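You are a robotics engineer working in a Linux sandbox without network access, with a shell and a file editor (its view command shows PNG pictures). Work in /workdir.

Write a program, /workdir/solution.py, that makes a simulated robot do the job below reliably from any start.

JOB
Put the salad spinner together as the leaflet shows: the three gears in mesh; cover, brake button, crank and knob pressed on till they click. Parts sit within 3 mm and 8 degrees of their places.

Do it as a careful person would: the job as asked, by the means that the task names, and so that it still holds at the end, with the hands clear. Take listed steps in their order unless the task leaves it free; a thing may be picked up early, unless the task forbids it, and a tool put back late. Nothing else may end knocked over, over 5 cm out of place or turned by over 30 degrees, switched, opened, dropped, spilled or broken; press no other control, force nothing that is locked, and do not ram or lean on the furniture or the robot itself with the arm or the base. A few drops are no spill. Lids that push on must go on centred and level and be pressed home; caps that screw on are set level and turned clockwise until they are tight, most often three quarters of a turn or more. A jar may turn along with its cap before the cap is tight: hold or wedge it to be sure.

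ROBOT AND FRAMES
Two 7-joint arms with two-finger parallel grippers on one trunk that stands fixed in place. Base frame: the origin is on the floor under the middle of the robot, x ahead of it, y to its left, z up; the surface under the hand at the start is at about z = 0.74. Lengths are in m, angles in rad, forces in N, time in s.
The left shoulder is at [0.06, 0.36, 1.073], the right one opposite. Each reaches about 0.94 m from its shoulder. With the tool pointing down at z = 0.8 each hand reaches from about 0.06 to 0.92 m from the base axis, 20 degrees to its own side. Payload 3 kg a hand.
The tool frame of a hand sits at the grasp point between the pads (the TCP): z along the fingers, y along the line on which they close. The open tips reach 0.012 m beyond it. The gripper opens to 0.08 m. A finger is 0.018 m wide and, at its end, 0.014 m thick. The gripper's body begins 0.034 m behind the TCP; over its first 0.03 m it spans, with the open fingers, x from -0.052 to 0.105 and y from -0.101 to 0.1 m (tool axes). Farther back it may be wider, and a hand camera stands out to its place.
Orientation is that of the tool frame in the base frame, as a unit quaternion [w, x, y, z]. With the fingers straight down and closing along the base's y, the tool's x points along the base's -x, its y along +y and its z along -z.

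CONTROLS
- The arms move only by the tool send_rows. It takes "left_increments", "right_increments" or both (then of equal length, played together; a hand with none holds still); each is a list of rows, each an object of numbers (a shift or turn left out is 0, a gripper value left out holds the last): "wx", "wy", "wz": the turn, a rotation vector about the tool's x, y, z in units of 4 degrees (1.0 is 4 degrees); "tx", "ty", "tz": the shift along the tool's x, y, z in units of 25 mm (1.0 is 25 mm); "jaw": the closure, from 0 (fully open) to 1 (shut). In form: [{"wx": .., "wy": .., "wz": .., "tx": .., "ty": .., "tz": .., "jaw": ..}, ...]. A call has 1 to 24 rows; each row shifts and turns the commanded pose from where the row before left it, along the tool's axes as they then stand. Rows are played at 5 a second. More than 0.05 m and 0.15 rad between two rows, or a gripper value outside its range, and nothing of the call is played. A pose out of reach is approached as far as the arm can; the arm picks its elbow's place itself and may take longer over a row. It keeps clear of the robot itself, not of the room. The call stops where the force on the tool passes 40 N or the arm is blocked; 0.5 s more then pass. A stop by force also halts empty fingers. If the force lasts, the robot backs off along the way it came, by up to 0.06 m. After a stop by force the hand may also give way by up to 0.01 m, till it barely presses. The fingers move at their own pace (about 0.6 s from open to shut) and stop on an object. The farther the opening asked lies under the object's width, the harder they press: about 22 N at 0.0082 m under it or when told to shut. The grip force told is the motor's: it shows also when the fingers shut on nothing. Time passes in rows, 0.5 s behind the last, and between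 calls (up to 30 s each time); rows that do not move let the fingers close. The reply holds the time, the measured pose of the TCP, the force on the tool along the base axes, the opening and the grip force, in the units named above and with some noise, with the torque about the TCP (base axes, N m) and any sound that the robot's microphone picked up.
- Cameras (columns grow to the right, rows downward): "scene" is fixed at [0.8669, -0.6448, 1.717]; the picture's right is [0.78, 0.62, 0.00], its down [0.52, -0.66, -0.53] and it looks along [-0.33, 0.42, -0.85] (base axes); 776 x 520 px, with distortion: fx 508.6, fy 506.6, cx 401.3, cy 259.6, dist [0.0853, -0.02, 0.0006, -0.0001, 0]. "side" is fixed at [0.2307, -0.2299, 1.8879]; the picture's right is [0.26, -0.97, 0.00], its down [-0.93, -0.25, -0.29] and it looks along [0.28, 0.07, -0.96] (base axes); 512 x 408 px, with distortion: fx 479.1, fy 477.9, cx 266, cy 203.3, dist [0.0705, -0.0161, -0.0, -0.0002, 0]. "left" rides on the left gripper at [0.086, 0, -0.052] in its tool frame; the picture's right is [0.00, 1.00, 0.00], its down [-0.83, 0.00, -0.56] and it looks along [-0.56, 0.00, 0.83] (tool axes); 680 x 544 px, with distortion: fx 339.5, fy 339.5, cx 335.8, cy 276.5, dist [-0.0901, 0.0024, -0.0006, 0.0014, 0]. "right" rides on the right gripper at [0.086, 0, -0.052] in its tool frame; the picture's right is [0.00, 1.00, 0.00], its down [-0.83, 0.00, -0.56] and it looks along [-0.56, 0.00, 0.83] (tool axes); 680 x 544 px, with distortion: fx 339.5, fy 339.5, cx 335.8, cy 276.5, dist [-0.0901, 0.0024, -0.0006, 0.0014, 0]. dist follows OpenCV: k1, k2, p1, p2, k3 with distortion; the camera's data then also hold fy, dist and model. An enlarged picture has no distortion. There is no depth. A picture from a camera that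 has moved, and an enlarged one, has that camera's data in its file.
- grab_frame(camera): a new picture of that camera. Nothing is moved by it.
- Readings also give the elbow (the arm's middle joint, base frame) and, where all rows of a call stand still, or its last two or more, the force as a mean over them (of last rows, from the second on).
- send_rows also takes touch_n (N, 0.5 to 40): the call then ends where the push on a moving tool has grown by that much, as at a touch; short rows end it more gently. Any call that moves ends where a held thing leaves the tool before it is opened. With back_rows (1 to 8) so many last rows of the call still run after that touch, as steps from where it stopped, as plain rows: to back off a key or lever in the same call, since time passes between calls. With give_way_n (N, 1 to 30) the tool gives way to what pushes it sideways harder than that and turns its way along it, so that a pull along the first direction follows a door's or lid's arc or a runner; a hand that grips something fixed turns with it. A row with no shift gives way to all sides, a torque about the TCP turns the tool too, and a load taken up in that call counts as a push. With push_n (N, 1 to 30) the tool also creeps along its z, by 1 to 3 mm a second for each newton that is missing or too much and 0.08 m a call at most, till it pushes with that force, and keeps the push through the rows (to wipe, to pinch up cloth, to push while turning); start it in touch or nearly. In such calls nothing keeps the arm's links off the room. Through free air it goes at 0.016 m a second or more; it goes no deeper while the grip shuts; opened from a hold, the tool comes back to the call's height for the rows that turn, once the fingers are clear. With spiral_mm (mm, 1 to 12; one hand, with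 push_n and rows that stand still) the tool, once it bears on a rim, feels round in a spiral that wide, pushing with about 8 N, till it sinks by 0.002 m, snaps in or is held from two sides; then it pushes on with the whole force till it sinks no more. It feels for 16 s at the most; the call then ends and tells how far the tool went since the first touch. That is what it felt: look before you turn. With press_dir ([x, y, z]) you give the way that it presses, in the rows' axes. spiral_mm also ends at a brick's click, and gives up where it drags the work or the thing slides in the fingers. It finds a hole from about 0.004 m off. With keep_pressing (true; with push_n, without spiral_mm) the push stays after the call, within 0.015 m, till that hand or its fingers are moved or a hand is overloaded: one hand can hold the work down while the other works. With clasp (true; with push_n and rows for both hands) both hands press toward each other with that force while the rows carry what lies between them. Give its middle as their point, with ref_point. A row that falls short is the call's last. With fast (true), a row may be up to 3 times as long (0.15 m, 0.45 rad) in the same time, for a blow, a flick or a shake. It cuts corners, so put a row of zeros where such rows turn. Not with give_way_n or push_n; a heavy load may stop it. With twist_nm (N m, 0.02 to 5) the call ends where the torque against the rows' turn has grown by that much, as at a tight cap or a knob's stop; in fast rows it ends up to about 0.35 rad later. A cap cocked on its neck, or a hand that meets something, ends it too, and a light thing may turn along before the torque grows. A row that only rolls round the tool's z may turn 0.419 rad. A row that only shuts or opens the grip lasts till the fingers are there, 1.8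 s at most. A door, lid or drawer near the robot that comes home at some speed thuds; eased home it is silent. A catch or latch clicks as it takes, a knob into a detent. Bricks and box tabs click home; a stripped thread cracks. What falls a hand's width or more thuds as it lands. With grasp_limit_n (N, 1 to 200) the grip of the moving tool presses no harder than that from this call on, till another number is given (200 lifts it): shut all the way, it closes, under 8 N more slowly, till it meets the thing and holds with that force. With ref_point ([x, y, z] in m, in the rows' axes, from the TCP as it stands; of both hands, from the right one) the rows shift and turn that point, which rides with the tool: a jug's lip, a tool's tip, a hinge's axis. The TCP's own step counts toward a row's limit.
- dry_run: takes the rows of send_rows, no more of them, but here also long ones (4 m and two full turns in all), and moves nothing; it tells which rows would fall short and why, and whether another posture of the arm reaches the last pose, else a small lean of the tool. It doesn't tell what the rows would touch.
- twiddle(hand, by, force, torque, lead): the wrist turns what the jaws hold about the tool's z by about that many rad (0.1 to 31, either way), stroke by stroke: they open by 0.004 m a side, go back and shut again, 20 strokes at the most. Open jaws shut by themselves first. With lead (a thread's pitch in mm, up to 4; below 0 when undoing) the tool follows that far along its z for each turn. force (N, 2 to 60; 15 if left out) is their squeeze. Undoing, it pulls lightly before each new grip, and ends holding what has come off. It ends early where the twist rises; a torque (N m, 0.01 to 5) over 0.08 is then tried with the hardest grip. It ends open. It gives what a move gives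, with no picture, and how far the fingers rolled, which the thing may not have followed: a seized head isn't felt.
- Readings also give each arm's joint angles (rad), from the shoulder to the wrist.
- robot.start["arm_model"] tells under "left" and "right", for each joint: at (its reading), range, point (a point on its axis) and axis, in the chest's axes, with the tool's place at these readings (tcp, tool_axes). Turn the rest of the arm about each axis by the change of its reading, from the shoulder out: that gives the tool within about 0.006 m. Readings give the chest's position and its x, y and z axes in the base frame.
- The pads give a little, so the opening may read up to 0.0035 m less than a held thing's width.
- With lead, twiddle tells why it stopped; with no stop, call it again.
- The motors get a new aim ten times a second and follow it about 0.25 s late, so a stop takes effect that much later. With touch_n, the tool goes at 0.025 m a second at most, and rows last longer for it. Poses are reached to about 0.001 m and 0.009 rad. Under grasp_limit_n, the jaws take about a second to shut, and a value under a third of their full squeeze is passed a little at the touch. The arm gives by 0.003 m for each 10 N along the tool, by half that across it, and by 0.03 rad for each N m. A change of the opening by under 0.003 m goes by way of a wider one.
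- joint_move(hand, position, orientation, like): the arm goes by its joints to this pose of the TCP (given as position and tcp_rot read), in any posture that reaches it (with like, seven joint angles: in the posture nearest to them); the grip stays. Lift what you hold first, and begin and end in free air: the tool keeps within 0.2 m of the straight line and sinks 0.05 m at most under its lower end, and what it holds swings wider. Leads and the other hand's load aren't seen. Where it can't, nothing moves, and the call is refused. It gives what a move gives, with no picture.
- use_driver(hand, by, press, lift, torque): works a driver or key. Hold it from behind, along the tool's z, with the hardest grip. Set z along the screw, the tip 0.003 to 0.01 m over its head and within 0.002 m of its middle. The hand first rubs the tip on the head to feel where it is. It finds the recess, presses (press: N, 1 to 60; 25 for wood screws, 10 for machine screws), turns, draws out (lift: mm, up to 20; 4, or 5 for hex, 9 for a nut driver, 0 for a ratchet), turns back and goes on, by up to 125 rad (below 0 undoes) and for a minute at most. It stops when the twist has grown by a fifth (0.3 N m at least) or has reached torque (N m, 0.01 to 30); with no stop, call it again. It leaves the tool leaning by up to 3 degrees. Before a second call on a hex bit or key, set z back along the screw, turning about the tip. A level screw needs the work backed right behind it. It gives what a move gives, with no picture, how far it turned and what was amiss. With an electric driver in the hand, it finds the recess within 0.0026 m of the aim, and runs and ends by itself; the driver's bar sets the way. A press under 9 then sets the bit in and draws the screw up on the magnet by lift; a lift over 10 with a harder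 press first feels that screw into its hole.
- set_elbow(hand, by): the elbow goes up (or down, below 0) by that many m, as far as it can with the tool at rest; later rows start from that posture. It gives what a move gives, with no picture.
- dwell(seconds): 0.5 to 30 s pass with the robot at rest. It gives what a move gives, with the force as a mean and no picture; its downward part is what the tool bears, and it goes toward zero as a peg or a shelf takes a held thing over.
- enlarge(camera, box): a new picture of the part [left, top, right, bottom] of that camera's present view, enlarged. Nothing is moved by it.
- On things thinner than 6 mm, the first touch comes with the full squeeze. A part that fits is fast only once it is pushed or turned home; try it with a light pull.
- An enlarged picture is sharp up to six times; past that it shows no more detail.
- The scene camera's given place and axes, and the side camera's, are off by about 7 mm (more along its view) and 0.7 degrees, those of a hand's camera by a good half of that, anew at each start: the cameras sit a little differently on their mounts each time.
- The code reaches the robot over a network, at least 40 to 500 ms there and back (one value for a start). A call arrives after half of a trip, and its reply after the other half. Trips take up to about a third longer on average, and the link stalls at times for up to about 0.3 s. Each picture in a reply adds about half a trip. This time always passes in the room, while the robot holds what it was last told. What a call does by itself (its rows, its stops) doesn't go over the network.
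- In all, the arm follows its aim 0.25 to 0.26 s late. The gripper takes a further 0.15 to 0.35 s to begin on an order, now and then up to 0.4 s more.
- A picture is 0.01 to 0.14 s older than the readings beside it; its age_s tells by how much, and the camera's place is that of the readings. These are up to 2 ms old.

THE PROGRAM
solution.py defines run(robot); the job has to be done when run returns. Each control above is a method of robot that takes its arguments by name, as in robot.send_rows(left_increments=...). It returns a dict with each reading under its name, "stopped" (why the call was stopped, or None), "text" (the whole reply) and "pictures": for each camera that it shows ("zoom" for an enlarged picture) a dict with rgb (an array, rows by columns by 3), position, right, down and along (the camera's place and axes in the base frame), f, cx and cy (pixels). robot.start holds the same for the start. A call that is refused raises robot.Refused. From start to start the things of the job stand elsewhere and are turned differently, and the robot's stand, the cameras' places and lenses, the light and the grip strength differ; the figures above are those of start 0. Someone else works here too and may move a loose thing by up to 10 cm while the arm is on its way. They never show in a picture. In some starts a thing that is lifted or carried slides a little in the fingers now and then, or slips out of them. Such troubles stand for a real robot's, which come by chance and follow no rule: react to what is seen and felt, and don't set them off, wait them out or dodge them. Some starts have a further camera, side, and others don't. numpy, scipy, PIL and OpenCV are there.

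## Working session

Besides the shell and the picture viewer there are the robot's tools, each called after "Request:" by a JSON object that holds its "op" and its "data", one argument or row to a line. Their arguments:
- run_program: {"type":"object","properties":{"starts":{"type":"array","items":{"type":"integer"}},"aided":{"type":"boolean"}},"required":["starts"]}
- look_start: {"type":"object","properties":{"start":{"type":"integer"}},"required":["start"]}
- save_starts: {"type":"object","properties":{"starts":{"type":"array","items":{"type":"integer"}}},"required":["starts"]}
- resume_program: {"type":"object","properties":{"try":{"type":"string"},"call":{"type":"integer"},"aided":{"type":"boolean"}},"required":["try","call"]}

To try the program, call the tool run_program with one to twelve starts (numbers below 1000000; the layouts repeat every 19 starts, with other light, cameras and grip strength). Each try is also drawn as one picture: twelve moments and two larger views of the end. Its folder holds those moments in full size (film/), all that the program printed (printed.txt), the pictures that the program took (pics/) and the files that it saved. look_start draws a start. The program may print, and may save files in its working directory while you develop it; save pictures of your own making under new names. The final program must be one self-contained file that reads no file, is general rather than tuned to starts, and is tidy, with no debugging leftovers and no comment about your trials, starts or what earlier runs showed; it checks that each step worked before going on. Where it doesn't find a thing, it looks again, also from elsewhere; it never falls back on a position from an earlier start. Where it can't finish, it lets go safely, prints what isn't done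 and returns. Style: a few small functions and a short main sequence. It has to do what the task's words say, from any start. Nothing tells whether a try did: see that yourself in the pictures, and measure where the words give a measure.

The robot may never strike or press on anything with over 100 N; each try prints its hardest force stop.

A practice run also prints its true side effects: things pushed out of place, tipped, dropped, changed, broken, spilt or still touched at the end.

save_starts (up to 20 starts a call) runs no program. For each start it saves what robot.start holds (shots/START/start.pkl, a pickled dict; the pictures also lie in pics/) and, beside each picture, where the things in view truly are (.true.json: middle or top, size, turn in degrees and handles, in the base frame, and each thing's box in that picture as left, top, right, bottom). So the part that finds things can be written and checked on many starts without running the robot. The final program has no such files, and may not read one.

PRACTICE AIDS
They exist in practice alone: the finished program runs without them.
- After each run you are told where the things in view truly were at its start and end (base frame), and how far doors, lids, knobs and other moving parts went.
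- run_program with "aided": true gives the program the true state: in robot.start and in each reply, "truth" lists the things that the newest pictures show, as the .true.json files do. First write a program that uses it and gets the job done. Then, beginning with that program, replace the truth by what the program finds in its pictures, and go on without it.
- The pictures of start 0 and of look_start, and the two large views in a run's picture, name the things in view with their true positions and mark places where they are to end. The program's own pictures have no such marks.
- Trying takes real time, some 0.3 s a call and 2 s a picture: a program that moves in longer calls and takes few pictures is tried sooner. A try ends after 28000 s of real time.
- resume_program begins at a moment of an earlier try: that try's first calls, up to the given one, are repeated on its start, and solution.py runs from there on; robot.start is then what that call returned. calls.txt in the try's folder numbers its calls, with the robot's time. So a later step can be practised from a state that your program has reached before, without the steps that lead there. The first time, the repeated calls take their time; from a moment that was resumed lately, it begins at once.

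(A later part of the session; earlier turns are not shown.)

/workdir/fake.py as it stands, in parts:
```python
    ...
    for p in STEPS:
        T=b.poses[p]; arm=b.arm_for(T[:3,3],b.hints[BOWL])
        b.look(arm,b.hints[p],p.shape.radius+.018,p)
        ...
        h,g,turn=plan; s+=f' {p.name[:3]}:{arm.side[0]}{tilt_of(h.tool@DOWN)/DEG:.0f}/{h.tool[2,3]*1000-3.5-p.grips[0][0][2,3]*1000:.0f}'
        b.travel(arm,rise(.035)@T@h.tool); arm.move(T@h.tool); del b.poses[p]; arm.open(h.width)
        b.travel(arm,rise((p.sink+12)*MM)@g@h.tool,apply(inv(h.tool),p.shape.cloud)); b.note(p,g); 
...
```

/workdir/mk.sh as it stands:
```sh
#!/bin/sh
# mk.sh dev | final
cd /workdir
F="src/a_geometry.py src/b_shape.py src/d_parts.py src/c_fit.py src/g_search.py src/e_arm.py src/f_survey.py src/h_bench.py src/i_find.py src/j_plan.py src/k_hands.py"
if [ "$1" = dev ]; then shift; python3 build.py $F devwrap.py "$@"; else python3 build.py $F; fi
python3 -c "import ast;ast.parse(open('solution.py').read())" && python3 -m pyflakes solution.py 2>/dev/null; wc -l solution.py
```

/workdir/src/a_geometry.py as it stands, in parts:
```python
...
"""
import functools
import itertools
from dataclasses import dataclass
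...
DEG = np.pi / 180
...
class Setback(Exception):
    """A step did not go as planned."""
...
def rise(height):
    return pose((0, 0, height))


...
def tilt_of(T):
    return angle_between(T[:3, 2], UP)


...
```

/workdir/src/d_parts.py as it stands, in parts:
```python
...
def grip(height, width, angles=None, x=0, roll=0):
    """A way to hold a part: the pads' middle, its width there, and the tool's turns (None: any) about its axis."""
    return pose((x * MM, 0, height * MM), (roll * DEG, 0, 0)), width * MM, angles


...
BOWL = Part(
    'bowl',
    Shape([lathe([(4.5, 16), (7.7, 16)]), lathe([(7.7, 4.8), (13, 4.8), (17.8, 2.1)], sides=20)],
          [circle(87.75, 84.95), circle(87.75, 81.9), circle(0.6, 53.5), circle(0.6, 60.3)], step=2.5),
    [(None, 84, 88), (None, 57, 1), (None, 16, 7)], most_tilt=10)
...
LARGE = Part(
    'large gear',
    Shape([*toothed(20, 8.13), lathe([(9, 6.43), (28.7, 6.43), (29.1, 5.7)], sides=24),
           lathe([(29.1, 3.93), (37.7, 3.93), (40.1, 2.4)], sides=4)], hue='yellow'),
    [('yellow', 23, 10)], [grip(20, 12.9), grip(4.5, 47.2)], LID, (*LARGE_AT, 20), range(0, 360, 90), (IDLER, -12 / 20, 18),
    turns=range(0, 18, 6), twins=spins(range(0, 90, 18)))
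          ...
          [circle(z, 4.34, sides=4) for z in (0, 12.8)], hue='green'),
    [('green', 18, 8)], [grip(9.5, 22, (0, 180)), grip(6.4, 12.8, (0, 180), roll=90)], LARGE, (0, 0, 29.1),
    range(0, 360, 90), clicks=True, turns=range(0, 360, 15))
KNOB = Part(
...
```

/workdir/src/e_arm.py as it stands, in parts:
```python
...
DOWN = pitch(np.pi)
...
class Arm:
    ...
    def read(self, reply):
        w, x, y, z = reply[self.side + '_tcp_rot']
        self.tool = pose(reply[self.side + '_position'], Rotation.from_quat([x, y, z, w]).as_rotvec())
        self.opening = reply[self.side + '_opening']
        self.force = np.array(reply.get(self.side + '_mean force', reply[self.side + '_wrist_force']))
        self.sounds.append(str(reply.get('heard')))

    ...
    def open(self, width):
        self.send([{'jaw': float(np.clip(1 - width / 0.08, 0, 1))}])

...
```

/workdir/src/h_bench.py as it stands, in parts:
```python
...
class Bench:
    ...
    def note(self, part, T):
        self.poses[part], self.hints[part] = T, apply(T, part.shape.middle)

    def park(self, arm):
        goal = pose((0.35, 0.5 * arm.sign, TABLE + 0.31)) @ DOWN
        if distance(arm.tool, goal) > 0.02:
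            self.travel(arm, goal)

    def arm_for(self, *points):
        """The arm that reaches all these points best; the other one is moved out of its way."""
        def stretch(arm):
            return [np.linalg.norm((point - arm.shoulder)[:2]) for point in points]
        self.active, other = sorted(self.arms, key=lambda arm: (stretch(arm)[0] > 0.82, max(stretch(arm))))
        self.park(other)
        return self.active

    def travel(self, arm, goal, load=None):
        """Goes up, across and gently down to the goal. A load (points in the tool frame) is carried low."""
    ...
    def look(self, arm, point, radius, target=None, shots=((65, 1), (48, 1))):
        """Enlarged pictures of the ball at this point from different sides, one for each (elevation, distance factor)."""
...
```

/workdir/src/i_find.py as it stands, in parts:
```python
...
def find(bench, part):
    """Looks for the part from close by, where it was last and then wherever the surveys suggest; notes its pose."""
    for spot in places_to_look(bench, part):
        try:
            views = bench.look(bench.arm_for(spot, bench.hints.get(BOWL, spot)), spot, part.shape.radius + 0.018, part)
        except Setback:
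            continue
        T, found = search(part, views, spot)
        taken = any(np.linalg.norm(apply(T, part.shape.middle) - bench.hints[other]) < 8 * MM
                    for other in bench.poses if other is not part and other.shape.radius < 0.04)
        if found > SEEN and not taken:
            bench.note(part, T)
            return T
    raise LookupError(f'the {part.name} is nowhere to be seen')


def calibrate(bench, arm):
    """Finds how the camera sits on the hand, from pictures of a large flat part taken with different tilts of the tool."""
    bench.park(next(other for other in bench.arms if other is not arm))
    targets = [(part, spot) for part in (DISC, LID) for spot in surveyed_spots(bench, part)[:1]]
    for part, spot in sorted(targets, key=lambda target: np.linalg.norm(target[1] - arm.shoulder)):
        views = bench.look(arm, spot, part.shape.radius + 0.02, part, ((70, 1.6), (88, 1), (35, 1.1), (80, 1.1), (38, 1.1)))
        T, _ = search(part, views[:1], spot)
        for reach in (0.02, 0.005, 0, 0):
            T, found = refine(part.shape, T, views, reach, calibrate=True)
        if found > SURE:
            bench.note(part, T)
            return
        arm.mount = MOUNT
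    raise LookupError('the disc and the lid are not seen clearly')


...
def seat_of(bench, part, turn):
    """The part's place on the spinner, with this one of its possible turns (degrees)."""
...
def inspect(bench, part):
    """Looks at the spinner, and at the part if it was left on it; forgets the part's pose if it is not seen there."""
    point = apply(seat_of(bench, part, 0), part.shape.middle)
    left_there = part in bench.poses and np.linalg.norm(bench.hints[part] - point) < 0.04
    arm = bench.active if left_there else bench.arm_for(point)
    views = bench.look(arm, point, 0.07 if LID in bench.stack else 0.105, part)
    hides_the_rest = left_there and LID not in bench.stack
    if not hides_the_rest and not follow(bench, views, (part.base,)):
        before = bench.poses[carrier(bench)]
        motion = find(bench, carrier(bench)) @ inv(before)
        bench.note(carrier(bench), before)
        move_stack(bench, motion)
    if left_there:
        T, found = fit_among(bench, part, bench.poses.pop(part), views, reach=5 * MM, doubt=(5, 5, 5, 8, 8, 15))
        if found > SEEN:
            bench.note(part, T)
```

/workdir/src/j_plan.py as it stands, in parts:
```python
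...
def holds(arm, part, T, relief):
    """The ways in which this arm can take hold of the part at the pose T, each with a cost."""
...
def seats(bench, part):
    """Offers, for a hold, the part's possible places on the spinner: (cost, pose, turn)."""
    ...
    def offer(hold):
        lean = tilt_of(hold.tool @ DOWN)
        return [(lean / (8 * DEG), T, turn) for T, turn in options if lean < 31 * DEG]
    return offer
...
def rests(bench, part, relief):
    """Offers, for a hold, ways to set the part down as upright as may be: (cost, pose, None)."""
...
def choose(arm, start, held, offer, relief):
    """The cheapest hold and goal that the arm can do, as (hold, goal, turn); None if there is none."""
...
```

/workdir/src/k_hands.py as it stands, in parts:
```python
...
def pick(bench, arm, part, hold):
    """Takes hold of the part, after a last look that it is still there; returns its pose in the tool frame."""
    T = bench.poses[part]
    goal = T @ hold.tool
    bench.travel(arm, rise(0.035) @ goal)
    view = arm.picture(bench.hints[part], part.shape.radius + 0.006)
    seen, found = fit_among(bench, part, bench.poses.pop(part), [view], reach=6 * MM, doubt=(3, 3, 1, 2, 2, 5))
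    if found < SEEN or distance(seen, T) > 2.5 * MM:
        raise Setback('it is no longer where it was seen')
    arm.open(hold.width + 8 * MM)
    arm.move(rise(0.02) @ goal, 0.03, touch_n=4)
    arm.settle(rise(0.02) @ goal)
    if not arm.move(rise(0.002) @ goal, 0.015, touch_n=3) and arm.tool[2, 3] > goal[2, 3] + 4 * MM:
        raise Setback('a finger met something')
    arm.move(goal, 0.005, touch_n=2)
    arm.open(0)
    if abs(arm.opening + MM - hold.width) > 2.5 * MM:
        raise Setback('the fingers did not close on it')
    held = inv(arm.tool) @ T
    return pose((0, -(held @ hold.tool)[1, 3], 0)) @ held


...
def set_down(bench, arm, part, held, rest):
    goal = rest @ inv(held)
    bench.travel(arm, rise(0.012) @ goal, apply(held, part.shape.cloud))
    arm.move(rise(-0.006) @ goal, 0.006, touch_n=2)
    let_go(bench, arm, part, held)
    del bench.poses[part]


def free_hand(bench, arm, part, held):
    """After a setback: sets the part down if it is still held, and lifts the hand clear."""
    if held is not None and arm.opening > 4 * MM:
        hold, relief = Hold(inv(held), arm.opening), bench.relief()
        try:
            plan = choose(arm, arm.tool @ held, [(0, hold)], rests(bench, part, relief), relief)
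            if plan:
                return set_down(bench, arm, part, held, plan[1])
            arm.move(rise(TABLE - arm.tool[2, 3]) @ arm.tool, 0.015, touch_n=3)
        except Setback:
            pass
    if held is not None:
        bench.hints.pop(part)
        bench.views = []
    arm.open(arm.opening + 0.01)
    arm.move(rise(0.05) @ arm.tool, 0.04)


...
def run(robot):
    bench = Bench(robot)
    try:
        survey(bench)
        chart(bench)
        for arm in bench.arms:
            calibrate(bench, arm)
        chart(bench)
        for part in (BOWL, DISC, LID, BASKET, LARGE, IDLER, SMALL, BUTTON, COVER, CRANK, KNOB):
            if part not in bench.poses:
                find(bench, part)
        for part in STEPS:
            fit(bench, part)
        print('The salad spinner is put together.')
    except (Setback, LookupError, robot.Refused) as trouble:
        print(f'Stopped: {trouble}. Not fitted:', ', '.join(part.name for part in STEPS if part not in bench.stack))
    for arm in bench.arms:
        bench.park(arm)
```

```bash
cd /workdir && python3 - <<'E'
import re
def sub(f,a,b,n=1):
    s=open(f).read(); assert s.count(a)>=1,(f,a); open(f,'w').write(s.replace(a,b) if n==0 else s.replace(a,b,n))
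sub('src/d_parts.py',"""[grip(9.5, 22, (0, 180)), grip(6.4, 12.8, (0, 180), roll=90)], LARGE, (0, 0, 29.1),
    range""","""[grip(9.5, 22, (-15, 0, 15, 165, 180, 195)), grip(19, 7.8, x=36), grip(6.4, 12.8, (0, 180), roll=90)],
    LARGE, (0, 0, 29.1), range""")
sub('src/j_plan.py',"""        lean = tilt_of(hold.tool @ DOWN)
        return [(lean / (8 * DEG), T, turn) for T, turn in options if lean < 31 * DEG]""",
"""        lean, aside = tilt_of(hold.tool @ DOWN), np.linalg.norm(hold.tool[:2, 3])
        return [(lean / (8 * DEG), T, turn) for T, turn in options if lean < 31 * DEG and aside < 0.02]""")
sub('src/h_bench.py','''    def arm_for(self, *points):
        """The arm that reaches all these points best; the other one is moved out of its way."""
        def stretch(arm):
            return [np.linalg.norm((point - arm.shoulder)[:2]) for point in points]
        self.active, other = sorted(self.arms, key=lambda arm: (stretch(arm)[0] > 0.82, max(stretch(arm))))
        self.park(other)
        return self.active
''','''    def use(self, arm):
        """Moves the other arm out of this one's way."""
        self.park(self.arms[arm is self.arms[0]])
        self.active = arm
        return arm

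    def arms_for(self, *points):
        """The arms, first the one that reaches all these points best."""
        def stretch(arm):
            return [np.linalg.norm((point - arm.shoulder)[:2]) for point in points]
        return sorted(self.arms, key=lambda arm: (stretch(arm)[0] > 0.82, max(stretch(arm))))
''')
sub('src/i_find.py',"bench.look(bench.arm_for(spot, bench.hints.get(BOWL, spot)), spot, part.shape.radius + 0.018, part)",
"bench.look(bench.use(bench.arms_for(spot, bench.hints.get(BOWL, spot))[0]), spot, part.shape.radius + 0.018, part)")
sub('src/i_find.py',"    bench.park(next(other for other in bench.arms if other is not arm))\n","    bench.use(arm)\n")
sub('src/i_find.py',"else bench.arm_for(point)","else bench.use(bench.arms_for(point)[0])")
sub('src/k_hands.py','''    T = bench.poses[part]
    arm = bench.arm_for(T[:3, 3], bench.hints[BOWL])
    options, relief = list(holds(arm, part, T, bench.relief())), bench.relief(without=part)
    plan = choose(arm, T, options, seats(bench, part), relief) or choose(arm, T, options, rests(bench, part, relief), relief)
    if plan is None:
        del bench.poses[part]
        raise Setback('there is no way to take hold of it')
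    hold, goal, turn = plan
    held = None
''','''    arm, hold, goal, turn = plan(bench, part)
    held = None
    bench.clicked.discard(part)
''')
sub('src/k_hands.py','''            plan = choose(arm, arm.tool @ held, [(0, hold)], rests(bench, part, relief), relief)
            if plan:
                return set_down(bench, arm, part, held, plan[1])
''','''            way = choose(arm, arm.tool @ held, [(0, hold)], rests(bench, part, relief), relief)
            if way:
                return set_down(bench, arm, part, held, way[1])
''')
s=open('src/j_plan.py').read().rstrip('\n')+'''


def plan(bench, part):
    """The arm, hold, goal and turn for taking the part to its place or else to a free spot (the turn is then None)."""
    T, with_it, relief = bench.poses[part], bench.relief(), bench.relief(without=part)
    options = {arm: list(holds(arm, part, T, with_it)) for arm in bench.arms_for(T[:3, 3], bench.hints[BOWL])}
    for offer, arm in itertools.product((seats(bench, part), rests(bench, part, relief)), options):
        way = options[arm] and choose(bench.use(arm), T, options[arm], offer, relief)
        if way:
            return arm, *way
    del bench.poses[part]
    raise Setback('there is no way to take hold of it')


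'''
open('src/j_plan.py','w').write(s)
sub('src/k_hands.py','''    for arm in bench.arms:
        bench.park(arm)
''','''    for arm in bench.arms:
        with contextlib.suppress(Setback):
            bench.park(arm)
''')
sub('src/a_geometry.py','import functools\n','import contextlib\nimport functools\n')
s=open('fake.py').read()
a=s.index("        T=b.poses[p]; arm=b.arm_for"); b_=s.index("        b.travel(arm,rise(.035)")
s=s[:a]+'''        try:
            arm,h,g,turn=plan(b,p)
            if turn is None:
                s+=f' {p.name} RELAY {g[:2,3]}'; b.note(p,g); arm,h,g,turn=plan(b,p)
            assert turn is not None
        except (Setback,AssertionError): s+=' FAIL'; b.note(p,seat_of(b,p,0)); b.stack.append(p); continue
        T=b.poses[p]; s+=f' {p.name[:3]}:{arm.side[0]}{tilt_of(h.tool@DOWN)/DEG:.0f}/{h.tool[2,3]*1000-3.5-p.grips[0][0][2,3]*1000:.0f}'
'''+s[b_:]
open('fake.py','w').write(s)
E
(python3 fake.py 0 2 4 6 8 10 12 14 16 18 > v/f0.txt 2>&1 &  python3 fake.py 1 3 5 7 9 11 13 15 17 > v/f1.txt 2>&1; wait); cat v/f0.txt v/f1.txt
```

```text
0: bas:l0/0 dis:l0/0 lid:r0/0 sma:l0/0 idl:r0/0 lar:r0/0 cov:r0/-0 bra:r0/0 cra:r0/0 kno:r0/0 139 s 13
2: bas:l0/0 dis:l0/0 lid:r0/0 small gear RELAY [0.38 0.1 ] sma:r0/0 idl:l15/1 lar:l0/0 cov:r0/0 bra:r0/0 cra:r15/1 kno:r0/0 152 s 13
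4: bas:l0/0 dis:l0/0 lid:r0/0 sma:r0/0 idl:r0/0 lar:l0/0 cov:r0/-0 bra:r0/0 cra:r0/0 kno:r0/0 146 s 12
6: bas:l0/0 dis:l0/0 lid:r0/0 sma:l0/0 idl:r15/1 lar:l0/0 cov:r0/-0 bra:r0/0 cra:r0/0 kno:r0/0 157 s 13
8: bas:l0/0 dis:l0/0 lid:r0/0 sma:l0/0 idl:r0/0 lar:l0/0 cov:r0/0 bra:r0/0 crank RELAY [ 0.61 -0.2 ] cra:r0/0 kno:r0/0 164 s 14
10: bas:l0/0 dis:l0/0 lid:r0/0 sma:l0/0 idl:l0/0 lar:l0/0 cov:r0/0 bra:l0/0 cra:r0/0 kno:r0/0 154 s 13
12: bas:l0/0 dis:l0/0 lid:r0/0 sma:l0/0 idl:l15/1 lar:r0/0 cov:r0/-0 bra:r0/0 cra:r0/0 kno:r0/0 145 s 13
14: bas:l0/-0 dis:r0/0 lid:r0/0 sma:r0/0 idl:r0/0 lar:r0/0 cov:r0/0 bra:r15/1 cra:r0/0 kno:r0/0 140 s 13
16: bas:l0/0 dis:l0/0 lid:r0/0 sma:l0/0 idl:l0/0 lar:l15/-0 cov:l0/0 bra:r0/0 cra:r15/1 kno:r0/0 150 s 10
18: bas:l0/0 dis:l0/0 lid:r0/0 sma:l0/0 idl:r0/0 lar:r0/0 cov:r0/0 bra:r0/0 cra:r0/0 kno:r0/0 150 s 9
1: bas:l0/0 dis:l0/0 lid:r0/0 sma:l0/0 idl:l0/0 lar:l0/0 cov:r0/0 bra:r0/0 cra:l0/0 kno:r0/0 148 s 12
3: bas:l0/0 dis:l0/0 lid:r0/0 sma:l0/0 idl:l0/0 lar:r0/0 cov:r0/0 bra:r0/0 cra:r0/0 kno:r0/0 148 s 11
5: bas:l0/0 dis:l0/0 lid:r0/0 sma:r0/0 idl:r0/0 lar:r0/0 cov:r0/0 bra:r0/0 cra:r0/0 kno:r0/0 143 s 12
7: bas:l0/0 dis:l0/0 lid:r0/0 sma:l0/0 idl:r0/0 lar:r0/0 cov:r0/0 bra:r0/0 cra:r0/0 kno:r0/0 145 s 12
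9: bas:l15/-0 dis:r15/-0 lid:r0/0 sma:l15/1 idl:r0/-0 lar:r0/0 cov:r0/0 bra:r0/0 cra:r0/0 kno:r0/0 148 s 12
11: bas:l0/0 dis:l0/0 lid:r0/0 sma:l0/0 idl:r0/0 lar:l0/0 cov:r0/0 bra:r0/0 cra:r0/0 kno:r0/0 157 s 11
13: bas:l0/0 dis:l0/0 lid:r0/0 sma:l0/0 idl:l0/0 lar:l0/0 cov:r0/0 bra:r0/0 cra:l30/2 kno:r0/0 162 s 12
15: bas:l0/0 dis:r0/0 lid:r0/0 sma:r0/0 idl:l0/0 lar:r0/0 cov:r0/0 bra:r0/0 cra:r0/0 kno:r0/0 143 s 13
17: bas:l0/0 dis:l0/0 lid:r0/0 sma:l0/0 idl:l0/0 lar:l0/0 cov:r0/0 bra:l0/0 cra:r0/0 kno:r0/0 152 s 13
```

```bash
cd /workdir && ./mk.sh dev
```

```text
1347 solution.py
```

Request:
{"op": "run_program", "data": {
  "starts": [3,6,0,1],
  "aided": true
}}

```text
start 3: the program ran to its end; ended at 1343 s after 607 calls; force stops 0; side effects: none; picture: runs/008_start3/film.png
truly, at the start (base frame, m): spinner bowl middle [0.546, -0.044, 0.784], turned -89.0 degrees; spinner basket middle [0.584, 0.362, 0.786], turned -132.0 degrees; drive disc middle [0.584, 0.141, 0.775], turned -90.0 degrees; spinner lid middle [0.575, -0.237, 0.768], turned -90.0 degrees; small gear middle [0.412, 0.449, 0.744], turned -47.0 degrees; idler gear middle [0.385, 0.397, 0.745], turned 89.0 degrees; large gear middle [0.451, 0.133, 0.772], turned -144.0 degrees; gear cover middle [0.645, -0.428, 0.771], turned 104.0 degrees; brake button middle [0.696, -0.287, 0.751], turned -25.0 degrees; spinner crank middle [0.363, -0.033, 0.753], turned 19.0 degrees; spinner knob middle [0.518, -0.522, 0.754], turned -57.0 degrees; prep board middle [0.534, 0.231, 0.746], turned -90.0 degrees; prep board middle [0.533, -0.316, 0.746], turned -90.0 degrees; spinner leaflet middle [0.828, -0.062, 0.873], turned -89.0 degrees
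truly, at the end (base frame, m): spinner bowl middle [0.548, -0.044, 0.784], turned -91.0 degrees; spinner basket middle [0.547, -0.044, 0.782], turned -145.0 degrees; drive disc middle [0.528, -0.064, 0.818], turned -70.0 degrees; spinner lid middle [0.468, -0.107, 0.824], turned -98.0 degrees; small gear middle [0.444, -0.143, 0.77], turned -27.0 degrees; idler gear middle [0.477, -0.131, 0.825], turned 87.0 degrees; large gear middle [0.45, -0.155, 0.808], turned 153.0 degrees; gear cover middle [0.457, -0.135, 0.814], turned -98.0 degrees; brake button middle [0.471, -0.07, 0.864], turned -44.0 degrees; spinner crank middle [0.437, -0.18, 0.808], turned -96.0 degrees; spinner knob middle [0.431, -0.198, 0.799], turned -62.0 degrees; prep board middle [0.533, -0.316, 0.746], turned -90.0 degrees; prep board middle [0.534, 0.231, 0.746], turned -90.0 degrees
lid: it is no longer where it was seen
knob: the spinner is no longer where it was seen
Stopped: the lid is nowhere to be seen. Not fitted: knob

start 6: the program ran to its end; ended at 1381 s after 617 calls; force stops 0; side effects: none; picture: runs/008_start6/film.png
truly, at the start (base frame, m): spinner bowl middle [0.631, -0.043, 0.784], turned -90.0 degrees; spinner basket middle [0.682, 0.319, 0.786], turned -90.0 degrees; drive disc middle [0.684, 0.141, 0.775], turned -90.0 degrees; spinner lid middle [0.679, -0.245, 0.768], turned -91.0 degrees; small gear middle [0.757, 0.466, 0.744], turned 58.0 degrees; idler gear middle [0.493, -0.024, 0.745], turned -154.0 degrees; large gear middle [0.504, 0.255, 0.772], turned -28.0 degrees; gear cover middle [0.639, -0.482, 0.771], turned -120.0 degrees; brake button middle [0.738, -0.377, 0.763], turned -39.0 degrees; spinner crank middle [0.448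, -0.258, 0.753], turned 107.0 degrees; spinner knob middle [0.556, -0.169, 0.766], turned -89.0 degrees; prep board middle [0.635, -0.322, 0.746], turned -91.0 degrees; prep board middle [0.634, 0.231, 0.746], turned -90.0 degrees; spinner leaflet middle [0.931, -0.073, 0.873], turned -98.0 degrees
truly, at the end (base frame, m): spinner bowl middle [0.633, -0.045, 0.784], turned -93.0 degrees; spinner basket middle [0.633, -0.045, 0.782], turned -71.0 degrees; drive disc middle [0.609, -0.058, 0.819], turned -60.0 degrees; spinner lid middle [0.54, -0.106, 0.82], turned -86.0 degrees; small gear middle [0.528, -0.142, 0.754], turned -168.0 degrees; idler gear middle [0.553, -0.128, 0.817], turned 107.0 degrees; large gear middle [0.531, -0.152, 0.795], turned -65.0 degrees; gear cover middle [0.534, -0.137, 0.807], turned -86.0 degrees; brake button middle [0.535, -0.077, 0.866], turned -64.0 degrees; spinner crank middle [0.527, -0.18, 0.793], turned -65.0 degrees; spinner knob middle [0.529, -0.199, 0.783], turned -103.0 degrees
idler gear: it is no longer where it was seen
knob: the spinner is no longer where it was seen
Stopped: the lid is nowhere to be seen. Not fitted: knob

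start 0: the program ran to its end; ended at 1192 s after 594 calls; force stops 0; side effects: none; picture: runs/008_start0/film.png
truly, at the start (base frame, m): spinner bowl middle [0.596, -0.099, 0.784], turned -89.0 degrees; spinner basket middle [0.656, 0.299, 0.786], turned -14.0 degrees; drive disc middle [0.667, 0.09, 0.775], turned -180.0 degrees; spinner lid middle [0.632, -0.307, 0.768], turned -176.0 degrees; small gear middle [0.418, 0.33, 0.744], turned -113.0 degrees; idler gear middle [0.452, 0.071, 0.754], turned -156.0 degrees; large gear middle [0.519, 0.118, 0.772], turned 176.0 degrees; gear cover middle [0.666, -0.553, 0.769], turned -113.0 degrees; brake button middle [0.541, -0.526, 0.763], turned 44.0 degrees; spinner crank middle [0.441, -0.102, 0.753], turned -64.0 degrees; spinner knob middle [0.557, -0.448, 0.766], turned 38.0 degrees; prep board middle [0.59, 0.179, 0.746], turned -91.0 degrees; prep board middle [0.587, -0.37, 0.746], turned -91.0 degrees; spinner leaflet middle [0.873, -0.023, 0.873], turned -93.0 degrees
truly, at the end (base frame, m): spinner bowl middle [0.605, -0.098, 0.784], turned -79.0 degrees; spinner basket middle [0.605, -0.099, 0.782], turned -100.0 degrees; drive disc middle [0.603, -0.118, 0.828], turned 79.0 degrees; spinner lid middle [0.603, -0.132, 0.852], turned -73.0 degrees; small gear middle [0.591, -0.183, 0.836], turned 104.0 degrees; idler gear middle [0.625, -0.144, 0.858], turned 169.0 degrees; large gear middle [0.615, -0.183, 0.864], turned 174.0 degrees; gear cover middle [0.61, -0.162, 0.858], turned -73.0 degrees; brake button middle [0.587, -0.084, 0.869], turned 62.0 degrees; spinner crank middle [0.612, -0.208, 0.878], turned -95.0 degrees; spinner knob middle [0.609, -0.229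, 0.881], turned -18.0 degrees; prep board middle [0.587, -0.37, 0.746], turned -91.0 degrees
knob: the spinner is no longer where it was seen
knob: there is no way to take hold of it
knob: there is no way to take hold of it
knob: there is no way to take hold of it
knob: there is no way to take hold of it
knob: there is no way to take hold of it
knob: there is no way to take hold of it
Stopped: the knob would not go into its place. Not fitted: knob

start 1: the program ran to its end; ended at 1176 s after 692 calls; force stops 0; side effects: none; picture: runs/008_start1/film.png
truly, at the start (base frame, m): spinner bowl middle [0.589, 0.005, 0.784], turned -90.0 degrees; spinner basket middle [0.641, 0.426, 0.786], turned 77.0 degrees; drive disc middle [0.634, 0.191, 0.775], turned -90.0 degrees; spinner lid middle [0.626, -0.193, 0.768], turned -90.0 degrees; small gear middle [0.427, 0.372, 0.744], turned -28.0 degrees; idler gear middle [0.453, 0.454, 0.752], turned 22.0 degrees; large gear middle [0.437, 0.075, 0.76], turned 38.0 degrees; gear cover middle [0.714, -0.405, 0.769], turned -55.0 degrees; brake button middle [0.458, -0.309, 0.763], turned -102.0 degrees; spinner crank middle [0.404, -0.112, 0.753], turned -74.0 degrees; spinner knob middle [0.411, -0.237, 0.752], turned -99.0 degrees; prep board middle [0.584, 0.281, 0.746], turned -90.0 degrees; prep board middle [0.584, -0.271, 0.746], turned -90.0 degrees
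truly, at the end (base frame, m): spinner bowl middle [0.589, 0.005, 0.784], turned -89.0 degrees; spinner basket middle [0.589, 0.006, 0.782], turned 96.0 degrees; drive disc middle [0.589, 0.006, 0.829], turned -16.0 degrees; spinner lid middle [0.589, 0.006, 0.838], turned -57.0 degrees; small gear middle [0.589, 0.006, 0.847], turned -10.0 degrees; idler gear middle [0.613, 0.003, 0.847], turned -99.0 degrees; large gear middle [0.613, -0.032, 0.862], turned 61.0 degrees; gear cover middle [0.604, -0.018, 0.851], turned -57.0 degrees; brake button middle [0.559, 0.051, 0.843], turned -101.0 degrees; spinner crank middle [0.628, -0.041, 0.884], turned -30.0 degrees; spinner knob middle [0.653, -0.083, 0.754], turned 140.0 degrees; prep board middle [0.584, 0.281, 0.746], turned -90.0 degrees; prep board middle [0.584, -0.271, 0.746], turned -90.0 degrees
knob: it would not go on
knob: the way was blocked
knob: the way was blocked
knob: the way was blocked
knob: the way was blocked
knob: the way was blocked
Stopped: the knob would not go into its place. Not fitted: knob
```

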